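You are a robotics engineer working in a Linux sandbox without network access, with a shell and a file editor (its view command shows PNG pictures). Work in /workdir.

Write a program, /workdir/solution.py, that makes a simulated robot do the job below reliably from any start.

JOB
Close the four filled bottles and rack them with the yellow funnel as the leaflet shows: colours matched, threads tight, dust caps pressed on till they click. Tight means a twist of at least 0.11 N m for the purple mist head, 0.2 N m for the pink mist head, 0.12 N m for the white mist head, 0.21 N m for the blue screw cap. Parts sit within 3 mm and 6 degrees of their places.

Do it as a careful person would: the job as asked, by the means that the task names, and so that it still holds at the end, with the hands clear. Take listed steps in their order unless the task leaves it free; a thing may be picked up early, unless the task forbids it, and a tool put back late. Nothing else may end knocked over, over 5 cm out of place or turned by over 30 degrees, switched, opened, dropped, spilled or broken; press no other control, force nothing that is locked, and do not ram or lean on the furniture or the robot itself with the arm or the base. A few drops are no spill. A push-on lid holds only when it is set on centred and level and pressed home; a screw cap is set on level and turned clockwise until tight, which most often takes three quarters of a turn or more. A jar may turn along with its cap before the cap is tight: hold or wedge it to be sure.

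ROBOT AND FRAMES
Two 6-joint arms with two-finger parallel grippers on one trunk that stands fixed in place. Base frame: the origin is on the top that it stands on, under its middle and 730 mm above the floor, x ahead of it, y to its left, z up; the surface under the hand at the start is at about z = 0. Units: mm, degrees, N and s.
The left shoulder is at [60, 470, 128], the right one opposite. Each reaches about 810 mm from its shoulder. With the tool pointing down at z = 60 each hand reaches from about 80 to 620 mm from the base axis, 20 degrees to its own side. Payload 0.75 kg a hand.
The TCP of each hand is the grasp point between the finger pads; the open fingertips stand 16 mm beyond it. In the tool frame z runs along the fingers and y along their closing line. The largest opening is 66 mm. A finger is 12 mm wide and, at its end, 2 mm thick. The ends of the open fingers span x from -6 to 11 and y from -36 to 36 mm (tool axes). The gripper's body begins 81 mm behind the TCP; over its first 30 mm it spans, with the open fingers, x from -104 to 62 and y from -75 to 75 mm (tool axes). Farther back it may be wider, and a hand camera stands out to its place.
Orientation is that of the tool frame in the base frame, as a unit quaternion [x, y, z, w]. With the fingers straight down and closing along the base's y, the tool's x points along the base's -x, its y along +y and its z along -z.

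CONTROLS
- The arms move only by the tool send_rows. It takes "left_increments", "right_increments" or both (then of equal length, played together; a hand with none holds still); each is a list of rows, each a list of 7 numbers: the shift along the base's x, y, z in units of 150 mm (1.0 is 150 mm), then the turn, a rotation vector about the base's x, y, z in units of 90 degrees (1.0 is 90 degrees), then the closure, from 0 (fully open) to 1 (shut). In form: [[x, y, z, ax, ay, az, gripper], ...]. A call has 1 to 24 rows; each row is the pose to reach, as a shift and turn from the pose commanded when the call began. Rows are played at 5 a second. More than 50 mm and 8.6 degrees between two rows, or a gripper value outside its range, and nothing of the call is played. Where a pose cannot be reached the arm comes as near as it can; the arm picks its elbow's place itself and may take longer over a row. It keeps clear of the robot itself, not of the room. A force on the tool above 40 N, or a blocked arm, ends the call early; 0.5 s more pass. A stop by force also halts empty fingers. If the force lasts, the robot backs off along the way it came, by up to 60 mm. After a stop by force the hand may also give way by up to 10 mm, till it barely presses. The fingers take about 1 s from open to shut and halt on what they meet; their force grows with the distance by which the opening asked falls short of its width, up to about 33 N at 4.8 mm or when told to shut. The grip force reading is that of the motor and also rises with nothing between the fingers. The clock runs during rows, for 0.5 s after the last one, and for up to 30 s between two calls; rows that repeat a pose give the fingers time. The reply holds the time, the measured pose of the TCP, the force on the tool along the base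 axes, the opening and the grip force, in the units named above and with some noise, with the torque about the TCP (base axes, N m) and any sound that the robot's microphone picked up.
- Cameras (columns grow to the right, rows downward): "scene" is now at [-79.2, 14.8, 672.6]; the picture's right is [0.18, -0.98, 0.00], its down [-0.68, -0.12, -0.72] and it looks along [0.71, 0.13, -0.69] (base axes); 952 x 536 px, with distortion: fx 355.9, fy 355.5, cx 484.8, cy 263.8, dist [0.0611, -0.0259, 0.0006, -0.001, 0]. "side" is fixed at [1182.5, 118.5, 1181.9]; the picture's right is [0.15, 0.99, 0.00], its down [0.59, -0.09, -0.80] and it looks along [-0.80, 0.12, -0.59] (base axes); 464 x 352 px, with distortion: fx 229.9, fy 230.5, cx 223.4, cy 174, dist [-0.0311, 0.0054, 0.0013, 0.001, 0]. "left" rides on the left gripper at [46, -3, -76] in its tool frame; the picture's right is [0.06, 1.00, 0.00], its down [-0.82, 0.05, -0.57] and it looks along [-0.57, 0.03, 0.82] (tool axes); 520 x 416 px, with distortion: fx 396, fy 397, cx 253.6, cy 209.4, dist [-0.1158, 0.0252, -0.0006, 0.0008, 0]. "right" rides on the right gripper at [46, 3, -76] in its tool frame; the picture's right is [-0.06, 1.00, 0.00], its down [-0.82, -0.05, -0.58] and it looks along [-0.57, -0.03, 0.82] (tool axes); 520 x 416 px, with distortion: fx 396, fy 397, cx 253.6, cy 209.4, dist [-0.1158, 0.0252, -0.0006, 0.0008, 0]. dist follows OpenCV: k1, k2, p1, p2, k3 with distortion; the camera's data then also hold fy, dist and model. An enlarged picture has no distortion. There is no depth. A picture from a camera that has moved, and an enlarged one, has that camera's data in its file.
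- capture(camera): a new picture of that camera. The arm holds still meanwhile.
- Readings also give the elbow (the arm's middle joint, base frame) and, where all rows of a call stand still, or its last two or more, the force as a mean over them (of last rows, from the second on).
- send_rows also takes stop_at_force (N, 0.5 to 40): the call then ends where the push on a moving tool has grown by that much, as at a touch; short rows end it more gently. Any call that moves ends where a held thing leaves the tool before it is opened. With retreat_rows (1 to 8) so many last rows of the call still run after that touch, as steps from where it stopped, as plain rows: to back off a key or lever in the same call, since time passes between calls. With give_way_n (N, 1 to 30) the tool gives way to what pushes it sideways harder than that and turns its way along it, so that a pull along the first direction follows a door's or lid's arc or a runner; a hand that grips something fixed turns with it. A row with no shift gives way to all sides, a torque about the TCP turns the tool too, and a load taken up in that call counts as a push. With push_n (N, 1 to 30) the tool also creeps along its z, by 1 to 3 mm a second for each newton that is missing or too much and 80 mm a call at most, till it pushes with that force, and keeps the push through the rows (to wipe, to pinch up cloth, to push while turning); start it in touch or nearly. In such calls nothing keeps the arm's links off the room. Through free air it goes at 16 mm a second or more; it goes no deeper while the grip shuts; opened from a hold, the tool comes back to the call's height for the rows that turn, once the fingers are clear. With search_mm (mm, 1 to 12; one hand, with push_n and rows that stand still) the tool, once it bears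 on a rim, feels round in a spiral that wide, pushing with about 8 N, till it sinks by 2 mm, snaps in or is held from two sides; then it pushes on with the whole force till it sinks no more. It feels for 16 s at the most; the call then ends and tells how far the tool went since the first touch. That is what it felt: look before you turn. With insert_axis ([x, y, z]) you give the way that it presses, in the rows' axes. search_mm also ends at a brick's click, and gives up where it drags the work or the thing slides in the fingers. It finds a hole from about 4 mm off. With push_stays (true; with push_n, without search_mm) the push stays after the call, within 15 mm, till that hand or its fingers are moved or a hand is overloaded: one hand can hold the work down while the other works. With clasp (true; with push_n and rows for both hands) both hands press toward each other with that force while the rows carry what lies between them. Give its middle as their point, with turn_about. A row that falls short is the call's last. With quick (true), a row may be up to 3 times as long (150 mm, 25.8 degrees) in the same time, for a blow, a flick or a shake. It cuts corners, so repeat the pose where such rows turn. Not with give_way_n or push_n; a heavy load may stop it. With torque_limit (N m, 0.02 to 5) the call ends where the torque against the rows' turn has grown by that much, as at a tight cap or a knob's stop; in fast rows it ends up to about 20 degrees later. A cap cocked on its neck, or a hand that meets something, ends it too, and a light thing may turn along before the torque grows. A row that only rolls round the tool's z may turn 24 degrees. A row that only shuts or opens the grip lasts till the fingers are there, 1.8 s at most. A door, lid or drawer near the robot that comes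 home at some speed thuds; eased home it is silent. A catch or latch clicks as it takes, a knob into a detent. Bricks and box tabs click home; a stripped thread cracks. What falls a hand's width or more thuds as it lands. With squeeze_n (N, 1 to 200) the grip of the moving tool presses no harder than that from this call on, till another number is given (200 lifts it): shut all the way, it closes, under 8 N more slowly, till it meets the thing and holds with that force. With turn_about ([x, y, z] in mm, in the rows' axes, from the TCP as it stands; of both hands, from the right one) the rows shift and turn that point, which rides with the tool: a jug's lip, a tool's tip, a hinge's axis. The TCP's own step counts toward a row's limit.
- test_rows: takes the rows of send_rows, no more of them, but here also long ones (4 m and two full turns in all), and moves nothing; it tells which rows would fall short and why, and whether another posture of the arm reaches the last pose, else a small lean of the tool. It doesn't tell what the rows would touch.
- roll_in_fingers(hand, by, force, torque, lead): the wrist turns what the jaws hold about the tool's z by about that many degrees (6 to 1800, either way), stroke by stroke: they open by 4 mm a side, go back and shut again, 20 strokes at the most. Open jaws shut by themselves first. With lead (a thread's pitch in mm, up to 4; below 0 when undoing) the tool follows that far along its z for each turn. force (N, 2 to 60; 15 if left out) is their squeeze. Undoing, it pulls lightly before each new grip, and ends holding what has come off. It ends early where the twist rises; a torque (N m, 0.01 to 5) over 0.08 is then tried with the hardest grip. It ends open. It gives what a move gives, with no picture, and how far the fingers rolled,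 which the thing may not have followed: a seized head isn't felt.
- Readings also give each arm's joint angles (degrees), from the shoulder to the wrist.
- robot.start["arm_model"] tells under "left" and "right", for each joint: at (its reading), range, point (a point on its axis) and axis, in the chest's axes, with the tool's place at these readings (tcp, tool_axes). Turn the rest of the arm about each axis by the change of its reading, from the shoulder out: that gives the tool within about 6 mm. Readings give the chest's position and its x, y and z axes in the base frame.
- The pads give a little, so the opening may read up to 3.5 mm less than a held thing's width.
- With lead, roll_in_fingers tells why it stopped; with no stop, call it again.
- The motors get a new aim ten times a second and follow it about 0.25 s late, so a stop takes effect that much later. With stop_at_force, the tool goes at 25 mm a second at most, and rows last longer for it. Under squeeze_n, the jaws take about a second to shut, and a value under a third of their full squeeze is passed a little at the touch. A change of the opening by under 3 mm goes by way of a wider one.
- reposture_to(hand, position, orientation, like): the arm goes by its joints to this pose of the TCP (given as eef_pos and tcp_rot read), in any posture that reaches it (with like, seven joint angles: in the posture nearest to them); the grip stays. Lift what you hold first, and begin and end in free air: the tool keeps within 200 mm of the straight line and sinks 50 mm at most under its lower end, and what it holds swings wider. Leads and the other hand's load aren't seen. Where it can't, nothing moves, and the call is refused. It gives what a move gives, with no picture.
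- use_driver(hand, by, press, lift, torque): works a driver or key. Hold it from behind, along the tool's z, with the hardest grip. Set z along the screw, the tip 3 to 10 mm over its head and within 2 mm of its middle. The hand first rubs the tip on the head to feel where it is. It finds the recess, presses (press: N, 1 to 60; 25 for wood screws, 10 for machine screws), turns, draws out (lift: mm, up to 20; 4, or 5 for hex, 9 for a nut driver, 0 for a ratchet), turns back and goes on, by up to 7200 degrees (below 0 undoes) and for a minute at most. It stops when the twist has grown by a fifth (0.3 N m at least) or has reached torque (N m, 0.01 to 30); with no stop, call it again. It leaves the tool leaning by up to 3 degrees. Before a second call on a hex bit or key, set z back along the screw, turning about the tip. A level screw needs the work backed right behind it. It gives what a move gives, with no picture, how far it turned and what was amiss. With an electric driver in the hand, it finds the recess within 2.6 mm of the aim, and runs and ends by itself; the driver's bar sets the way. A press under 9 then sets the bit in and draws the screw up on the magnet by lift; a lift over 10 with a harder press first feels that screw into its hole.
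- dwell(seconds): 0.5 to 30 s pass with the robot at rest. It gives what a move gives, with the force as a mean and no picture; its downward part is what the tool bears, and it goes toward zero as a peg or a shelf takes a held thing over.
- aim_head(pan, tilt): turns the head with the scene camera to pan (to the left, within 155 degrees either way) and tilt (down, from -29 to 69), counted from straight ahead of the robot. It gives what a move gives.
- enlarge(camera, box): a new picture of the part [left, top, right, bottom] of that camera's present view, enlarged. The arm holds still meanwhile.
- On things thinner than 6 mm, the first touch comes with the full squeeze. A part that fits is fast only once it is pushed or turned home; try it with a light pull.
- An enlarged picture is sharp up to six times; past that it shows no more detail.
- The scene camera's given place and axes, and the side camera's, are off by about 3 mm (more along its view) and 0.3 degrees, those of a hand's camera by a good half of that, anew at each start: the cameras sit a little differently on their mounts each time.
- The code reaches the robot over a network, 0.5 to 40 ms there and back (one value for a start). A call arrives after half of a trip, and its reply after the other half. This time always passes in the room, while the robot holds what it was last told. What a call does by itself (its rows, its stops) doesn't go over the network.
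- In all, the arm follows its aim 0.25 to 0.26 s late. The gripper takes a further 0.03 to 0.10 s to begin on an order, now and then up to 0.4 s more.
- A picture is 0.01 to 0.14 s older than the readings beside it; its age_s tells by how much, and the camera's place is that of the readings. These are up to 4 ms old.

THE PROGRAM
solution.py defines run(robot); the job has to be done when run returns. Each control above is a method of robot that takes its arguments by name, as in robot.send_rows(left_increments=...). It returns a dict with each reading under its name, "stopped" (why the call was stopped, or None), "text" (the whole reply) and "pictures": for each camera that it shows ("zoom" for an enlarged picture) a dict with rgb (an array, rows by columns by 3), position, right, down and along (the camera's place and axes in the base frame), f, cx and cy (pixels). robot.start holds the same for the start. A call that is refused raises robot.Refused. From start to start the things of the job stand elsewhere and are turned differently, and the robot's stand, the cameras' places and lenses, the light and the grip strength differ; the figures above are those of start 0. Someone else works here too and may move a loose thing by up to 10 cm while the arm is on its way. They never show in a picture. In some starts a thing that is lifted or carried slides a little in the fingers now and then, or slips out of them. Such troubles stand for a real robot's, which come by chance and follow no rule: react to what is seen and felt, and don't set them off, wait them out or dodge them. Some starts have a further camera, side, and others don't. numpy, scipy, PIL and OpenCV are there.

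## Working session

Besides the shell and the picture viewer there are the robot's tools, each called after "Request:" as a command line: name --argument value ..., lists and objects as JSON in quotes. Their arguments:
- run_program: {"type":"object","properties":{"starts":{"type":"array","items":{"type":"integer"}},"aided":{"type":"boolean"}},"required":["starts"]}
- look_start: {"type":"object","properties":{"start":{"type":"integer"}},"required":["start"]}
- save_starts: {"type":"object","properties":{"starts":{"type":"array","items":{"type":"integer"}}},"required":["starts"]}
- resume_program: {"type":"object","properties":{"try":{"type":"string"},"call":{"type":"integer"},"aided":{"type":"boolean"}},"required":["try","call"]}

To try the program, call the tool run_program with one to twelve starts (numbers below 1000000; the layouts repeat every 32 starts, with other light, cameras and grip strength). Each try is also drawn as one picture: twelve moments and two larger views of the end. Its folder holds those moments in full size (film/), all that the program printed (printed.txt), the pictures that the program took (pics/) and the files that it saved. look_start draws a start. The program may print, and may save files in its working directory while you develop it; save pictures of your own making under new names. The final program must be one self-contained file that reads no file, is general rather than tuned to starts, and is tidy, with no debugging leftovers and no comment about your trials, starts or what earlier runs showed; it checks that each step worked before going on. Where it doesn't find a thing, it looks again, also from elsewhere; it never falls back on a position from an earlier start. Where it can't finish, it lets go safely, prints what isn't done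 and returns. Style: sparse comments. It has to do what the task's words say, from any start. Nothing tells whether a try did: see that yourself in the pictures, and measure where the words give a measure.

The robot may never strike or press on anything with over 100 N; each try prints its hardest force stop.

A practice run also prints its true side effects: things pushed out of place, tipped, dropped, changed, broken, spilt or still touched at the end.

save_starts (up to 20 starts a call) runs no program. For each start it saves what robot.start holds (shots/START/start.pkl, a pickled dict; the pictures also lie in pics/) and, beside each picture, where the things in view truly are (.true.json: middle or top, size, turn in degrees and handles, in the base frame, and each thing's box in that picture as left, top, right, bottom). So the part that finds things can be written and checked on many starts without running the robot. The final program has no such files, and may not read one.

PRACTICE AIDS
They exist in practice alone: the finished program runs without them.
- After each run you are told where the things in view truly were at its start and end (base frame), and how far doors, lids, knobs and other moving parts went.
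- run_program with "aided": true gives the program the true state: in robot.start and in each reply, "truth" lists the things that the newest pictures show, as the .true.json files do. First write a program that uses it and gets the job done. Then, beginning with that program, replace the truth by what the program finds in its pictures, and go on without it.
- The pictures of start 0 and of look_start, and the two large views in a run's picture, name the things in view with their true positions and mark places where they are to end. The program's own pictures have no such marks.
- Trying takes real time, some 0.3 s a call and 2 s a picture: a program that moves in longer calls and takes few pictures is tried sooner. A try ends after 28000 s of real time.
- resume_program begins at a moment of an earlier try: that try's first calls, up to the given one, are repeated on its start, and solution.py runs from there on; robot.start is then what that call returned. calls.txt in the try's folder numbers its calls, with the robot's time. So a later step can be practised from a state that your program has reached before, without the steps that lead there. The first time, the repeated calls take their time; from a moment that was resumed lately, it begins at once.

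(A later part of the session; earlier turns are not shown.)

```bash
cd /workdir && ls && wc -l src/*.py dev/*.py && cat build.sh py dev/sh.sh
```

```text
__pycache__
build.sh
dev
pics
py
runs
shots
solution.py
src
start0
    75 src/00_head.py
   158 src/10_arm.py
   292 src/20_view.py
   218 src/25_parts.py
   228 src/30_bot.py
   124 src/40_look.py
   289 src/45_find.py
   185 src/50_hands.py
   148 src/60_job.py
     0 src/99_run.py
    16 dev/aid.py
    25 dev/ca.py
     7 dev/cache.py
    23 dev/cal1.py
    25 dev/cal2.py
    47 dev/cal3.py
    45 dev/cal4.py
    33 dev/cal5.py
  1717 dev/core.py
    14 dev/d1.py
    27 dev/fr1.py
    23 dev/fr2.py
    24 dev/geo.py
    32 dev/k1.py
    34 dev/k2.py
    24 dev/kin.py
    27 dev/lay.py
    14 dev/ld.py
     9 dev/lg.py
    57 dev/lib0.py
    10 dev/mont.py
    38 dev/pl.py
    19 dev/rec.py
    28 dev/rep.py
    22 dev/shp.py
    13 dev/sv.py
    15 dev/t1.py
    11 dev/tile.py
    12 dev/tv.py
    61 dev/vis0.py
    37 dev/x1.py
    17 dev/x2.py
    29 dev/x3.py
    84 dev/x4.py
    26 dev/x5.py
    81 dev/x6.py
    69 dev/x7.py
    15 dev/x8.py
    27 dev/x9.py
    57 dev/xb.py
  4611 total
#!/bin/bash
cd /workdir; cat src/[0-8]*.py ${@:-src/99_run.py} > solution.py; cat src/[0-8]*.py > dev/core.py; python3 -m py_compile solution.py
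#!/bin/bash
cd /workdir; PYTHONPATH=/workdir/dev:$PYTHONPATH OMP_NUM_THREADS=1 OPENBLAS_NUM_THREADS=1 exec timeout ${T:-280} python3 "$@"
#!/bin/bash
sed -E 's/np\.int64//g; s/array//g; s/ +/ /g; s/\[ /[/g; s/ \]/]/g; s/([0-9]\.[0-9])[0-9]([] ])/\1\2/g; s/at miss //; s/\.0?([] ,])/\1/g; s/T \[[^,]*,[^,]*, /Tz[/' $@ | cut -c1-330
```

```bash
cd /workdir && cat src/00_head.py src/10_arm.py src/25_parts.py
```

```text
"""Racks and closes four bottles in the leaflet's order. Units: mm, radians, N."""
import collections
import itertools

import cv2
import numpy as np
from scipy.linalg import eigh
from scipy.sparse.csgraph import dijkstra
from scipy.spatial import cKDTree
from scipy.spatial.transform import Rotation

UP = np.array([0.0, 0.0, 1.0])
DOWN = np.diag([-1.0, 1.0, -1.0])
rad = np.radians


class Trouble(Exception):
    """A step did not work."""


class Lost(Trouble):
    """A part is not where it should be."""


def norm(v):
    return np.linalg.norm(v, axis=-1)


def unit(v):
    v = np.asarray(v, float)
    return v / (norm(v)[..., None] + 1e-12)


def vec(*v):
    return np.array(v, float)


def flip(R):
    return np.swapaxes(R, -1, -2)


def apply(R, v):
    return (R @ np.asarray(v, float)[..., None])[..., 0]


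def turn(w):
    w = np.array(w, float)
    return Rotation.from_rotvec(w.reshape(-1, 3)).as_matrix().reshape(w.shape + (3,))


def turn_of(R):
    return Rotation.from_matrix(R.reshape(-1, 3, 3)).as_rotvec().reshape(R.shape[:-1])


def about(axis, angle):
    angle = np.asarray(angle, float)
    i, j = (axis + 1) % 3, (axis + 2) % 3
    R = np.zeros(angle.shape + (3, 3))
    R[..., axis, axis] = 1
    R[..., i, i] = R[..., j, j] = np.cos(angle)
    R[..., j, i] = np.sin(angle)
    R[..., i, j] = -R[..., j, i]
    return R


def swing(a, b):
    """The least rotation that takes direction a to direction b."""
    w = np.cross(a, b)
    return turn(unit(w) * np.arctan2(norm(w), np.sum(a * b, -1))[..., None])


def angle_between(a, b):
    return np.degrees(np.arccos(np.clip(np.sum(unit(a) * unit(b), -1), -1, 1)))


# ---------------------------------------------------------------- arms

JOINTS = [0, 1, 3, 4, 5, 6]
# Expected size of each error: joint zeros, sag, camera place and turn, shoulder place and tilt, links.
ERROR_SIZE = np.r_[rad([2, 2, 2, 4, 3, 4]), rad([0.15, 0.3, 1, 1]), [1.5] * 3, rad([0.2] * 3),
                   8, 8, 1, rad([0.2, 0.2]), 0.5, 0.5]
STIFFNESS = vec(4, 5.8, 4.2, 2.5, 3, 0.25) / rad(1)


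class Arm:
    """Kinematics of one arm, with the errors of its readings learnt from its camera."""

    def __init__(self, name, start):
        self.name = name
        model = start["arm_model"][name]
        point, axis = np.array(model["point"])[JOINTS], np.array(model["axis"])[JOINTS]
        at = rad(model["at"])[JOINTS]
        self.shoulder = point[1] + start["chest position"]
        self.upper = np.linalg.norm(point[2] - point[1])
        self.fore = np.linalg.norm(point[4] - point[2])
        self.hand = np.linalg.norm(model["tcp"] - point[4])
        self.crank = np.arccos((point[2] - point[1])[2] / self.upper)
        self.crank *= np.sign(np.cross(UP, point[2] - point[1]) @ axis[1])
        self.crank -= at[1]
        self.limits = rad(model["range"])[JOINTS]
        self.errors = np.zeros(len(ERROR_SIZE))
        self.doubt = np.diag(ERROR_SIZE ** 2)
        self.sightings = []
        self.mounts = []
        self.closure = 0.0
        self.stickiness, self.heading = np.ones(6), np.zeros(6)
        self.read(start)
        self.sense_command()
        self.held = None
        self.note_mount(start["pictures"][name])

    def read(self, reply):
        self.read_p = np.array(reply[self.name + "_eef_pos"], float)
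        self.read_R = Rotation.from_quat(reply[self.name + "_tcp_rot"]).as_matrix()
        self.q = self.solve(self.read_p, self.read_R)[0]
        self.gap = reply[self.name + "_finger_gap"]
        self.force = vec(*reply[self.name + "_wrist_force"])
        self.torque = vec(*reply[self.name + "_torque"])

    def sense_command(self):
        """Reckons what the motors are aiming at from how hard they work."""
        self.command = self.q - self.give(self.q)[1] - self.strain(self.q, self.force, self.torque)

    def note_mount(self, picture):
        axes = np.array([picture["right"], picture["down"], picture["along"]]).T
        self.mounts.append((self.read_R.T @ (picture["position"] - self.read_p), self.read_R.T @ axes))
        self.mount_p = np.mean([m[0] for m in self.mounts], 0)
        self.mount_R = Rotation.from_matrix([m[1] for m in self.mounts]).mean().as_matrix()

    def chain(self, q, longer=np.zeros(2)):
        """Tool place and axes, elbow, wrist and the six joint axes for ideal joints."""
        R0 = about(2, q[..., 0])
        upper = apply(R0 @ about(1, q[..., 1] + self.crank), UP) * (self.upper + longer[..., :1])
        R2 = R0 @ about(1, q[..., 1] + q[..., 2])
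        elbow = self.shoulder + upper
        wrist = elbow + R2[..., 2] * (self.fore + longer[..., 1:])
        R3 = R2 @ about(2, q[..., 3])
        R = R3 @ about(1, q[..., 4]) @ about(2, q[..., 5])
        axes = np.stack([R0[..., 2], R0[..., 1], R0[..., 1], R2[..., 2], R3[..., 1], R[..., 2]], -2)
        return wrist + R[..., 2] * self.hand, R, elbow, wrist, axes

    def solve(self, p, R):
        """Ideal joints for a tool pose, and how far (radians) they stay inside their limits."""
        w = p - R[..., 2] * self.hand - self.shoulder
        reach = (np.sum(w * w, -1) - self.upper ** 2 - self.fore ** 2) / (2 * self.upper * self.fore)
        bend = np.arccos(np.clip(reach, -1, 1))
        q0 = np.arctan2(w[..., 1], w[..., 0])
        q1 = (np.arctan2(norm(w[..., :2]), w[..., 2]) - self.crank
              - np.arctan2(self.fore * np.sin(bend), self.upper + self.fore * np.cos(bend)))
        q2 = bend + self.crank
        M = flip(about(2, q0) @ about(1, q1 + q2)) @ R
        q = np.stack([q0, q1, q2, np.arctan2(M[..., 1, 2], M[..., 0, 2]),
                      np.arccos(np.clip(M[..., 2, 2], -1, 1)), np.arctan2(M[..., 2, 1], -M[..., 2, 0])], -1)
        room = np.minimum(q - self.limits[:, 0], self.limits[:, 1] - q).min(-1)
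        return q, np.minimum(np.minimum(room, q[..., 4] - rad(15)), bend - rad(14))

    def moments(self, q):
        """Rough gravity torques on shoulder, elbow, forearm roll and wrist."""
        p, R, elbow, wrist, axes = self.chain(q)
        weights = [(8, (self.shoulder + elbow) / 2), (8.5, (elbow + wrist) / 2), (8.5, p + apply(R, [0, 0, -100]))]
        out = []
        for j, pivot, first in (1, self.shoulder, 0), (2, elbow, 1), (3, wrist, 2), (4, wrist, 2):
            out.append(sum(w * np.sum(np.cross(UP, c - pivot) * axes[..., j, :], -1) for w, c in weights[first:]))
        return np.stack(out, -1) / 1000

    def give(self, q):
        """How far each joint sticks behind its command, and how far it droops."""
        load = np.insert(self.moments(q), [0, 4], 0, -1)
        stick = vec(0.18, 0.5, 0.42, 0.13, 0.21, 0.2) + vec(0, 0.09, 0, 0.1, 0, 0) * np.abs(load)
        return rad(stick * self.stickiness), rad(vec(0, 0.155, 0.08, 0.45, 0.1, 0) * load)

    def strain(self, q, force, torque=np.zeros(3)):
        """How far the commands must lie beyond the joints for the tool to push like this."""
        p, _, elbow, wrist, axes = self.chain(q)
        pivots = np.stack(np.broadcast_arrays(self.shoulder, self.shoulder, elbow, wrist, wrist, wrist), -2)
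        return np.sum(axes * (np.cross(p[..., None, :] - pivots, force) / 1000 + torque), -1) / STIFFNESS

    def true(self, q, errors=None):
        """Where the tool really is when the joints read q."""
        e = self.errors if errors is None else errors
        sag = np.insert(e[..., 6:10] * (self.moments(q) - [4.5, 3.5, 0, 0]), [0, 4], 0, -1)
        p, R = self.chain(q + e[..., :6] + sag, e[..., 21:23])[:2]
        lean = turn(np.insert(e[..., 19:21], 2, 0, -1))
        return self.shoulder + e[..., 16:19] + apply(lean, p - self.shoulder), lean @ R

    def camera(self, q, errors=None):
        e = self.errors if errors is None else errors
        p, R = self.true(q, e)
        return p + apply(R, self.mount_p + e[..., 10:13]), R @ turn(e[..., 13:16]) @ self.mount_R

    def pose(self):
        return self.true(self.q)

    def joints_for(self, p, R):
        """Readings at which the tool really is at this pose, and the room left to the limits."""
        aim_p, aim_R = p, R
        for _ in range(4):
            q, room = self.solve(aim_p, aim_R)
            got_p, got_R = self.true(q)
            aim_p, aim_R = self.chain(q)[:2]
            aim_p, aim_R = aim_p + p - got_p, R @ flip(got_R) @ aim_R
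        q, room = self.solve(aim_p, aim_R)
        return q, np.where(norm(self.true(q)[0] - p) < 1, room, -1)

    def camera_slopes(self, q):
        steps = np.diag(ERROR_SIZE * 1e-2)[:, None]
        p, R = self.camera(q)
        dp, dR = self.camera(q, self.errors + steps)
        slopes = np.concatenate([dp - p, turn_of(dR @ flip(R))], -1) / (ERROR_SIZE * 1e-2)[:, None, None]
        return p, R, slopes.transpose(1, 2, 0)

    def camera_doubt(self):
        J = self.camera_slopes(self.q[None])[2][0]
        return J @ self.doubt @ J.T

    def learn(self, p, R, information):
        """Refits the errors with one more measured camera pose."""
        slop = np.diag([0.3 ** 2] * 3 + [rad(0.06) ** 2] * 3)
        weight = np.linalg.solve(np.eye(6) + information @ slop, information)
        self.sightings.append((self.q, p, R, weight))
        q, seen_p, seen_R, weights = (np.array(v) for v in zip(*self.sightings))
        prior = np.diag(ERROR_SIZE ** -2.0)
        for step in range(5):
            p, R, J = self.camera_slopes(q)
            miss = np.concatenate([seen_p - p, turn_of(seen_R @ flip(R))], -1)
            misfit = np.einsum("ni,nij,nj->n", miss, weights, miss)
            if step < 2:
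                misfit[-1] = 0
            JW = flip(J) @ (weights / (1 + misfit / 20)[:, None, None])
            self.doubt = np.linalg.inv((JW @ J).sum(0) + prior)
            self.errors = self.errors + self.doubt @ (apply(JW, miss).sum(0) - prior @ self.errors)


# ---------------------------------------------------------------- the parts and the room they take

def frame(axis):
    return swing(UP, axis + vec(1e-9, 0, 0))


PLAIN, OWN, LIQUID = range(3)


class Shape:
    """A solid of revolution, described by cylinders that enclose it (radius, from, to), its walls
    (from, to, both radii, paint) and its rims (height, radius, rounding, which end, paint)."""

    def __init__(self, stack, walls=(), rims=(), opaque=False, tilts=(0,), middle=None):
        self.stack, self.opaque, self.tilts = stack, opaque, tilts
        self.radius, _, self.height = np.max(stack, 0)
        self.middle = middle or self.height / 2
        around = about(2, np.arange(12) * np.pi / 6)[:, :, 0]
        self.skin = np.concatenate([around * r + UP * z for r, z0, z1 in stack
                                    for z in np.linspace(z0, z1, int((z1 - z0) / 18) + 2)])
        step = 1.5 + self.radius / 10
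        marks, slopes, discs = [], [], []
        for z0, z1, r0, r1, paint in walls:
            count = int(np.hypot(z1 - z0, r1 - r0) / step) + 1
            slopes.append(unit(vec(z1 - z0, r0 - r1)))
            discs += list(np.linspace((r0, z0), (r1, z1), 3))
            marks += [(r0 + (r1 - r0) * k, z0 + (z1 - z0) * k, 0, side, *slopes[-1], 0, paint)
                      for side in (-1, 1) for k in (np.arange(count) + 0.5) / count]
        for z, r, rounding, end, paint in rims:
            slope = slopes[np.argmin([abs(wall[int(end > 0)] - z) for wall in walls])]
            marks += [(r - rounding, z - end * rounding, rounding, a, *slope, end, paint)
                      for a in np.linspace(0, 2 * np.pi, int(6.3 * r / step), False)]
        self.marks, self.discs = vec(*marks), vec(*discs).T

    def contour(self, p, axis, eye, which=slice(None)):
        """Points of the edges seen from the eye, their outward directions, their weights and their paints."""
        r, z, rounding, angle, out, up, end, paint = self.marks[which].T
        height = np.sum((eye - p) * axis, -1)[..., None]
        toward = eye - p - axis * height + 1e-6
        far, rim = norm(toward)[..., None], end != 0
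        grazing = (r - up * (height - z) / out) / far
        angle = np.where(rim, angle, angle * np.arccos(grazing.clip(-1, 1)))
        cos, sin = np.cos(angle), np.sin(angle)
        radial = np.stack([cos, sin, 0 * cos], -1)
        X = radial * r[:, None] + UP * z[:, None]
        sight = np.stack([far, 0 * far, height], -1) - X
        normal = radial * out[:, None] + UP * up[:, None]
        along = np.where(rim[:, None], radial[..., [1, 0, 2]] * (-1, 1, 0), UP * out[:, None] - radial * up[:, None])
        across = np.cross(along, unit(sight))
        wall_seen, end_seen = np.sum(normal * sight, -1) > 0, end * sight[..., 2] > 0
        crease = rim & wall_seen & end_seen
        shown = np.where(rounding > 5, wall_seen != end_seen, wall_seen | end_seen & (self.opaque | (z > self.height - 1)))
        weight = norm(across) * np.where(rim, shown, np.abs(grazing) < 1)
        outward = normal * ~(crease & (not self.opaque))[..., None] + UP * end[:, None]
        across = unit(across) * np.sign(np.sum(across * outward, -1))[..., None]
        X = X + np.where(crease[..., None], unit(outward), across) * rounding[:, None]
        paint = np.broadcast_to(paint, weight.shape)
        if self.opaque:
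            t = (self.discs[1] - z[:, None]) / (sight[..., 2:] + 1e-9)
            x, y = ((X + across * 0.8)[..., k, None] + sight[..., k, None] * t for k in (0, 1))
            covered = x * x + y * y < self.discs[0] ** 2
            weight = weight * ~(covered & (t > 0) & (np.abs(self.discs[1] - z[:, None]) > 2)).any(-1)
            paint = paint * ~(crease | covered.any(-1))
        axes = np.stack([unit(toward), np.cross(axis, unit(toward)), axis + 0 * toward], -2)
        return p[..., None, :] + X @ axes, across @ axes, weight, paint.astype(int)


def bottle(radius, band, shoulder, rounding, collar, neck, height, hem=OWN):
    wide = radius + 0.2
    walls = [(2, band[0], radius, radius, LIQUID), (*band, wide, wide, OWN),
             (band[1], shoulder, radius, radius, PLAIN), (collar + 2, height, neck, neck, PLAIN)]
    rims = [(0, radius, radius / 7, -1, LIQUID), (band[0], wide, 0, -1, hem), (band[1], wide, 0, 1, hem),
            (shoulder + rounding, radius, rounding, 1, PLAIN), (height, neck, 0, 1, PLAIN)]
    return Shape([(radius, 0, collar - 3), (neck + 1, collar - 3, height)], walls, rims, False, (0, 35, 90), height / 3)


def cap(radius, foot, height, stack=(), tilts=(0, 25, 90)):
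    return Shape([*stack, (radius, foot, height)], [(foot, height, radius, radius, OWN)],
                 [(foot, radius, 0, -1, OWN), (height, radius, 0.7, 1, OWN)], True, tilts, (foot + height) / 2)


def mist_head(foot, stem, tilts):
    walls = [(foot + z0, foot + z1, r, r, OWN) for z0, z1, r in ((0, 13.9, 10.5), (14, 19.8, 8.4), (20, 32.7, 6))]
    rims = [(foot, 10.5, 0, -1, OWN)] + [(z, r, 0.8, 1, OWN) for _, z, r, _, _ in walls]
    return Shape([(stem, 0, foot), (10.5, foot, foot + 14), (8.4, foot + 14, foot + 33)], walls, rims, True, tilts, foot + 14)


SLIM = bottle(16, (45.3, 62.7), 69, 8, 78.5, 8.8, 92)
STOUT = bottle(19.1, (45.8, 63.3), 70, 9, 80.5, 8.8, 94)
REFILL = bottle(26.8, (38, 84), 104, 21, 126, 10.8, 140, PLAIN)
FUNNEL = Shape([(5.9, 0, 26), (15, 26, 40), (26, 40, 60)],
               [(0, 24, 5.1, 5.9, OWN), (24, 54, 5.9, 26, OWN), (54, 60, 26, 26, OWN)], [(60, 26, 0, 1, OWN)],
               True, (0, 68, 180), 50)
HEAD = mist_head(72, 1.5, (85,))
DUST_CAP = cap(9.5, 0, 22)
SCREW_CAP = cap(12.8, 0, 15)
SPARE_SPRAYER = mist_head(81, 19, (0,))
SUPPLY_BOTTLE = cap(13, 143, 163, [(32, 0, 143)], (0,))
PLAIN_SHAPES = FUNNEL, HEAD, DUST_CAP, SCREW_CAP
COLOURS = "purple", "pink", "white"
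WANTED = [("refill bottle", REFILL), ("purple-banded bottle", SLIM), ("pink-banded bottle", SLIM),
          ("white-banded bottle", STOUT), ("yellow funnel", FUNNEL), ("blue screw cap", SCREW_CAP),
          *[(colour + " mist head", HEAD) for colour in COLOURS], *[(colour + " dust cap", DUST_CAP) for colour in COLOURS]]
BYSTANDERS = [("green-capped supply", SUPPLY_BOTTLE),
              *[(colour + " spare sprayer", SPARE_SPRAYER) for colour in COLOURS + ("green", "blue")]]


class Part:
    """A loose thing; p is the middle of its foot, and its axis points to its top."""

    def __init__(self, name, shape, p=None, axis=UP):
        self.name, self.shape, self.p, self.axis = name, shape, p, axis
        self.colour = name.split()[0].split("-")[0].replace("refill", "label")
        self.merit = 0.0

    def moved(self, p, axis):
        return Part(self.name, self.shape, p, axis)

    def at(self, height):
        return self.p + self.axis * height

    def middle(self):
        return self.at(self.shape.middle)

    def distance(self, X):
        X = X - self.p
        along = X @ self.axis
        out = np.sqrt(np.maximum(np.sum(X * X, -1) - along ** 2, 0))
        gaps = [(out - r, np.maximum(z0 - along, along - z1)) for r, z0, z1 in self.shape.stack]
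        return np.min([np.hypot(np.maximum(a, 0), np.maximum(b, 0)) + np.minimum(np.maximum(a, b), 0)
                       for a, b in gaps], 0)

    def hides(self, X, eye, margin=0.0):
        R = frame(self.axis)
        x, y, z = np.moveaxis((X - self.p) @ R, -1, 0)
        dx, dy, dz = np.moveaxis((eye - X) @ R + 1e-9, -1, 0)
        nearest = -(x * dx + y * dy) / (dx * dx + dy * dy)
        hidden = np.zeros(x.shape, bool)
        for r, z0, z1 in self.shape.stack:
            a, b = ((z0 - margin - z) / dz).clip(0, 1), ((z1 + margin - z) / dz).clip(0, 1)
            t = np.clip(nearest, np.minimum(a, b), np.maximum(a, b))
            hidden |= (a != b) & (np.hypot(x + dx * t, y + dy * t) < r + margin)
        return hidden

    def bounds(self):
        ends = np.array([self.p, self.at(self.shape.height)])
        return ends.min(0) - self.shape.radius, ends.max(0) + self.shape.radius


def post(x, y, radius, height):
    return Part("post", Shape([(radius, 0, height)]), vec(x, y, 0))


# Cross-sections of a finger along the tool's z: from x, to x, thickness.
FINGER = vec((16, -6, 6, 2.5), (0, -11, 10, 7), (-20, -18, 14, 14), (-45, -27, 20, 24), (-62, -27, 20, 27),
             (-80, -18, 18, 30))
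# Balls that cover the gripper's body and cameras: x, y, z, radius.
PALM = vec(*[(x, y, -89, 13) for x in (-13, 10) for y in np.linspace(-63, 63, 9)], (-83, 0, -114, 30),
           (-48, 0, -125, 22), (48, 0, -82, 16), (0, 0, -125, 36), (0, 0, -160, 36), (0, 0, -200, 38))
TIP_POINTS = 36


def finger_points(gap):
    out = []
    for z in 16, 8, -1, -10, -20, -32, -45, -62, -78:
        x0, x1, thick = (np.interp(-z, -FINGER[:, 0], FINGER[:, k]) for k in (1, 2, 3))
        out += [(x, side * (gap / 2 + y), z) for x in (x0, (x0 + x1) / 2, x1) for y in (0, thick) for side in (-1, 1)]
    return vec(*out)


def arm_balls(arm, q, gap):
    """Centres and radii of balls that cover an arm, fingers first."""
    own = np.vstack([finger_points(gap), PALM[:, :3]])
    p, R = arm.true(q)
    wrist = p - R[..., 2] * arm.hand
    elbow = arm.chain(q + arm.errors[:6])[2]
    k = np.linspace(0.14, 1, 7)[:, None]
    links = [wrist[..., None, :] + (elbow - wrist)[..., None, :] * k,
             elbow[..., None, :] + (arm.shoulder - elbow)[..., None, :] * k[:4]]
    radii = np.r_[np.zeros(len(own) - len(PALM)), PALM[:, 3], 34, 32, 32, 32, 36, 42, 46, [42] * 4]
    return np.concatenate([p[..., None, :] + own @ flip(R)] + links, -2), radii


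def arm_room(X):
    """How clear the balls of an arm are of its own forearm and of the table's ends."""
    camera = (norm(X[..., -17, None, :] - X[..., -11:-7, :]).min(-1) - 52) * 3
    return np.minimum(camera, 640 - np.abs(X[..., 1]).max(-1))


class Balls:
    def __init__(self, centres, radii):
        self.centres, self.radii = centres, radii
        self.tree = cKDTree(centres)

    def bounds(self):
        return self.centres.min(0) - 45, self.centres.max(0) + 45

    def distance(self, X):
        gaps, nearest = self.tree.query(X, 6, distance_upper_bound=140)
        return (gaps - np.r_[self.radii, 0][nearest]).min(-1)


def clearance(X, radii, obstacles, most=30.0, table=True):
    """Least distance, up to 'most', from each set of balls to the obstacles and the table."""
    flat = X.reshape(-1, 3)
    radii = np.broadcast_to(radii, X.shape[:-1]).reshape(-1)
    gap = np.minimum(flat[:, 2] - radii, most) if table else np.full(len(flat), most)
    x, y, z = np.ascontiguousarray(flat.T)
    reach = radii + most
    for obstacle in obstacles:
        lo, hi = obstacle.bounds()
        near = np.flatnonzero((z - reach < hi[2]) & (y - reach < hi[1]) & (y + reach > lo[1]))
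        near = near[(x[near] - reach[near] < hi[0]) & (x[near] + reach[near] > lo[0])]
        if len(near):
            gap[near] = np.minimum(gap[near], obstacle.distance(flat[near]) - radii[near])
    return gap.reshape(X.shape[:-1]).min(-1)
```

```bash
cd /workdir && cat src/30_bot.py
```

```text
# ---------------------------------------------------------------- moving

LEVERS = vec(450, 450, 330, 200, 200, 70)


def line(p0, R0, p1, R1, step=8.0):
    w = turn_of(R1 @ R0.T)
    k = np.linspace(0, 1, int(max(norm(p1 - p0) / step, norm(w) / rad(step / 3))) + 2)[1:, None]
    return p0 + (p1 - p0) * k, turn(w * k) @ R0


def joint_line(a, b, step=15.0):
    return a + (b - a) * np.linspace(0, 1, int(norm((b - a) * LEVERS) / step) + 2)[1:, None]


class Mover:
    """The robot's controls in terms of true poses, and paths that keep clear of what is known."""

    def __init__(self, robot):
        self.robot = robot
        self.reply = robot.start
        self.left, self.right = self.arms = [Arm(name, robot.start) for name in ("left", "right")]
        self.rack, self.board, self.leaflet = make_rack(), make_board(), make_leaflet()
        self.fixtures = [self.rack, self.board]
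        self.furniture = [post(0, 0, 55, 700)] + [post(*arm.shoulder[:2], r, h) for arm in self.arms
                                                  for r, h in ((110, 45), (62, 150))]
        self.wanted = [Part(name, shape) for name, shape in WANTED]
        self.parts = {part.name: part for part in self.wanted + [Part(name, shape) for name, shape in BYSTANDERS]}
        self.done = set()
        self.casts = {}
        self.heard = ""
        self.random = np.random.default_rng(0)

    def call(self, control, **arguments):
        reply = getattr(self.robot, control)(**arguments)
        self.reply = {**self.reply, **reply}
        for arm in self.arms:
            arm.read(self.reply)
            if arm.held:
                self.carry_along(arm)
        self.heard += reply["text"]
        return reply

    def carry_along(self, arm):
        p, R = arm.pose()
        arm.held.p, arm.held.axis = p + R @ arm.grip[0], R @ arm.grip[1]

    def other(self, arm):
        return self.left if arm is self.right else self.right

    def send(self, arm, commands, **options):
        """Plays joint commands as rows; gives the reason for a stop, if any."""
        for part in np.array_split(np.array(commands), -(-len(commands) // 24)):
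            p0, R0 = arm.chain(arm.command)[:2]
            p, R = arm.chain(part)[:2]
            w = turn_of(R @ R0.T)
            for k in range(1, len(w)):
                other_way = w[k] - 2 * np.pi * unit(w[k])
                if norm(other_way - w[k - 1]) < norm(w[k] - w[k - 1]):
                    w[k] = other_way
            rows = np.c_[(p - p0) / 150, w / (np.pi / 2), np.full(len(p), arm.closure)]
            stopped = self.call("send_rows", **{arm.name + "_increments": rows.tolist()}, **options)["stopped"]
            arm.command = part[-1]
            if stopped:
                arm.sense_command()
                return stopped
        return None

    def follow(self, arm, path, speed=200.0, rest=True, free=True, **options):
        """Moves along joint readings, leading each joint by its friction; at rest the lead is taken back."""
        path = np.vstack([arm.q, path])
        stick, droop = arm.give(path)
        lead, run = [np.clip((arm.command + droop[0] - arm.q) / stick[0], -0.99, 0.99)], np.zeros(6)
        for change in np.diff(path, axis=0):
            run = np.where(run * change < 0, change, run + change)
            lead.append(np.where(np.abs(run) * LEVERS > 0.3, np.sign(run), lead[-1]))
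        commands = path + lead * stick - droop
        commands[0] = arm.command
        p, R = arm.chain(commands)[:2]
        cost = np.maximum(norm(np.diff(p, axis=0)) / min(speed / 5, 45),
                          norm(turn_of(R[1:] @ flip(R[:-1]))) / rad(min(2 + speed / 25, 8)))
        along = np.r_[0, np.cumsum(cost + 1e-6)]
        count = int(np.ceil(along[-1]))
        marks = np.linspace(0, 1, count + 1)[1:] if count < 3 else np.arange(0.5, count + 1).clip(0, count) / count
        rows = list(np.array([np.interp(marks * along[-1], along, c) for c in commands.T]).T)
        if rest:
            rows += [rows[-1], rows[-1] - lead[-1] * stick[-1]]
        stopped = self.send(arm, rows, **options)
        if free and not stopped and (not rest or abs(arm.force[2]) < 5):
            moved = np.abs(lead[-1]) == 1
            short = (path[-1] - arm.q) * lead[-1]
            if rest and np.abs(path - path[0]).max() < rad(8):
                turned = moved & (lead[-1] * arm.heading < 0)
                arm.stickiness = np.clip(arm.stickiness + turned * (0.15 * short / stick[-1]).clip(-0.1, 0.1), 0.6, 1.6)
            arm.command = arm.command - moved * short * lead[-1]
            arm.heading = np.where(moved, lead[-1], arm.heading)
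        return stopped

    def straight(self, arm, p, R, speed=120.0, **options):
        path, room = arm.joints_for(*line(*arm.pose(), p, R))
        if room[-1] < 0 or np.abs(np.diff(np.vstack([arm.q, path]), axis=0)).max() > rad(25):
            raise Trouble("the %s hand cannot move straight there" % arm.name)
        return self.follow(arm, path, speed, **options)

    def glide(self, arm, p, R, speed=120.0, **options):
        """A straight move that should meet nothing."""
        stopped = self.straight(arm, p, R, speed, **options)
        if stopped:
            raise Trouble("the %s hand was stopped: %s" % (arm.name, stopped))

    def settle(self, arm, p, R, within=0.8, tries=4, beyond=np.zeros(3)):
        """Corrects the pose with the fewest joints, till the tool's point 'beyond' is within the tolerance."""
        for _ in range(tries):
            now_p, now_R = arm.pose()
            miss = np.r_[p - now_p + (R - now_R) @ beyond, turn_of(R @ now_R.T) * 50]
            if norm(miss[:3]) < within and norm(miss[3:]) < 1:
                break
            near_p, near_R = arm.true(arm.q + np.diag(1 / LEVERS))
            J = np.c_[near_p - now_p + (near_R - now_R) @ beyond, turn_of(near_R @ now_R.T) * 50].T
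            used = vec(*itertools.product((0, 1), repeat=6))[1:]
            steps = apply(np.linalg.pinv(J * used[:, None], 1e-3), miss)
            cost = norm(steps @ J.T - miss) ** 2 + used @ vec(0.15, 0.3, 0.2, 0.1, 0.1, 0.02) + 0.01 * norm(steps) ** 2
            self.follow(arm, [arm.q + steps[cost.argmin()] / LEVERS])

    def bear(self, arm, push, q=None, rows=2):
        """Has the tool push with this force (none: relax) where it is, or at the readings q."""
        arm.sense_command()
        q = arm.q if q is None else q
        aim = q - arm.give(q)[1] + arm.strain(q, push)
        ramp = arm.command + (aim - arm.command) * np.linspace(0, 1, rows + 1)[1:, None]
        return self.send(arm, list(ramp) + [aim])

    def roll(self, arm, to, step=22.0, sink=0.0, **options):
        """Turns the last joint to an angle (degrees) while the tool sinks along its axis."""
        p, R = arm.chain(arm.q)[:2]
        change = arm.solve(p + R[:, 2] * sink, R)[0] - arm.q
        change[5] = rad(to) - arm.command[5]
        k = np.linspace(0, 1, int(abs(change[5]) / rad(step)) + 2)[1:, None]
        return self.send(arm, arm.command + change * k, **options)

    def fingers(self, arm, gap, **options):
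        arm.closure = float(np.clip(1 - gap / 66, 0, 1))
        self.send(arm, [arm.command], **options)

    def placed(self):
        return [part for part in self.parts.values() if part.p is not None]

    def obstacles(self, arm, skip=()):
        other = self.other(arm)
        known = self.fixtures + [self.leaflet] + self.furniture + self.placed()
        return [k for k in known if k not in skip and k is not arm.held] + [Balls(*arm_balls(other, other.q, other.gap))]

    def hand_room(self, arm, q, gap, obstacles):
        X, radii = arm_balls(arm, q, gap)
        return np.minimum(clearance(X, radii, obstacles), arm_room(X))

    def load_room(self, arm, q, obstacles):
        p, R = arm.true(q)
        skin = arm.held.shape.skin @ frame(arm.grip[1]).T + arm.grip[0]
        return clearance(p[..., None, :] + skin @ flip(R), 0, obstacles)

    def route(self, arm, goal):
        """A clear way through joint space, on which a held bottle stays upright."""
        obstacles = self.obstacles(arm)
        gap = max(arm.gap, 66 * (1 - arm.closure))
        ends = np.array([arm.q, goal])
        end_p, end_R = arm.true(ends)

        def room(q):
            free = self.hand_room(arm, q, gap, obstacles)
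            if arm.held is None:
                return free
            tilt, allowed = (angle_between(apply(R, arm.grip[1]), UP) for R in (arm.true(q)[1], end_R))
            spills = (arm.held.shape.height > 50) & (tilt > max(15, allowed.max() + 2))
            return np.where(spills, -9, np.minimum(free, self.load_room(arm, q, obstacles)))

        end_room = room(ends)
        for want, count in (22, 300), (14, 700), (7, 1500):
            nodes = self.waypoints(arm, ends, count)
            nodes = np.vstack([ends, nodes[room(nodes) > want][:count // 4]])
            cost = norm((nodes[:, None] - nodes) * LEVERS) + 80
            clear = np.eye(len(nodes), dtype=bool)
            for _ in range(count // 2):
                length, after = dijkstra(cost, indices=1, return_predecessors=True)
                if length[0] > 1e5:
                    break
                way = [0]
                while way[-1] != 1:
                    way.append(after[way[-1]])
                for a, b in zip(way, way[1:]):
                    if not clear[a, b]:
                        q = joint_line(nodes[a], nodes[b], want + 4)
                        needed = end_room - 1 + 0.15 * norm(arm.true(q)[0][:, None] - end_p)
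                        clear[a, b] = (room(q) >= np.minimum(needed.min(1), want)).all()
                        if not clear[a, b]:
                            cost[a, b] = cost[b, a] = 1e6
                            break
                else:
                    return nodes[way]
        raise Trouble("no clear way for the %s hand" % arm.name)

    def waypoints(self, arm, ends, count):
        k = self.random.uniform(-0.2, 1.2, (count, 1)).clip(0, 1)
        p, R = arm.true(ends[0] + (ends[1] - ends[0]) * k)
        spread = self.random.uniform(0.1, 1, (count, 1))
        p = p + self.random.normal((0, 0, 70), (90, 90, 60), (count, 3)) * spread
        if arm.held is not None and arm.held.shape.height > 50:
            R = swing(apply(R, arm.grip[1]), UP) @ R
        R = turn(self.random.normal(0, (0.15, 0.15, 0.5), (count, 3)) * spread) @ R
        q, room = arm.joints_for(p, R)
        return q[room > 0]

    def travel(self, arm, goal, rest=True):
        way = self.route(arm, goal)
        for k in range(1, len(way)):
            stopped = self.follow(arm, joint_line(arm.q, way[k]), 220, rest and k == len(way) - 1)
            if stopped:
                raise Trouble("the %s hand was stopped on its way: %s" % (arm.name, stopped))

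    def parking(self, arm):
        return arm.shoulder + vec(220, np.sign(arm.shoulder[1]) * 30, 200)

    def park(self, arm):
        p = self.parking(arm)
        if norm(arm.pose()[0] - p) > 40:
            self.travel(arm, arm.joints_for(p, DOWN)[0], rest=False)
```

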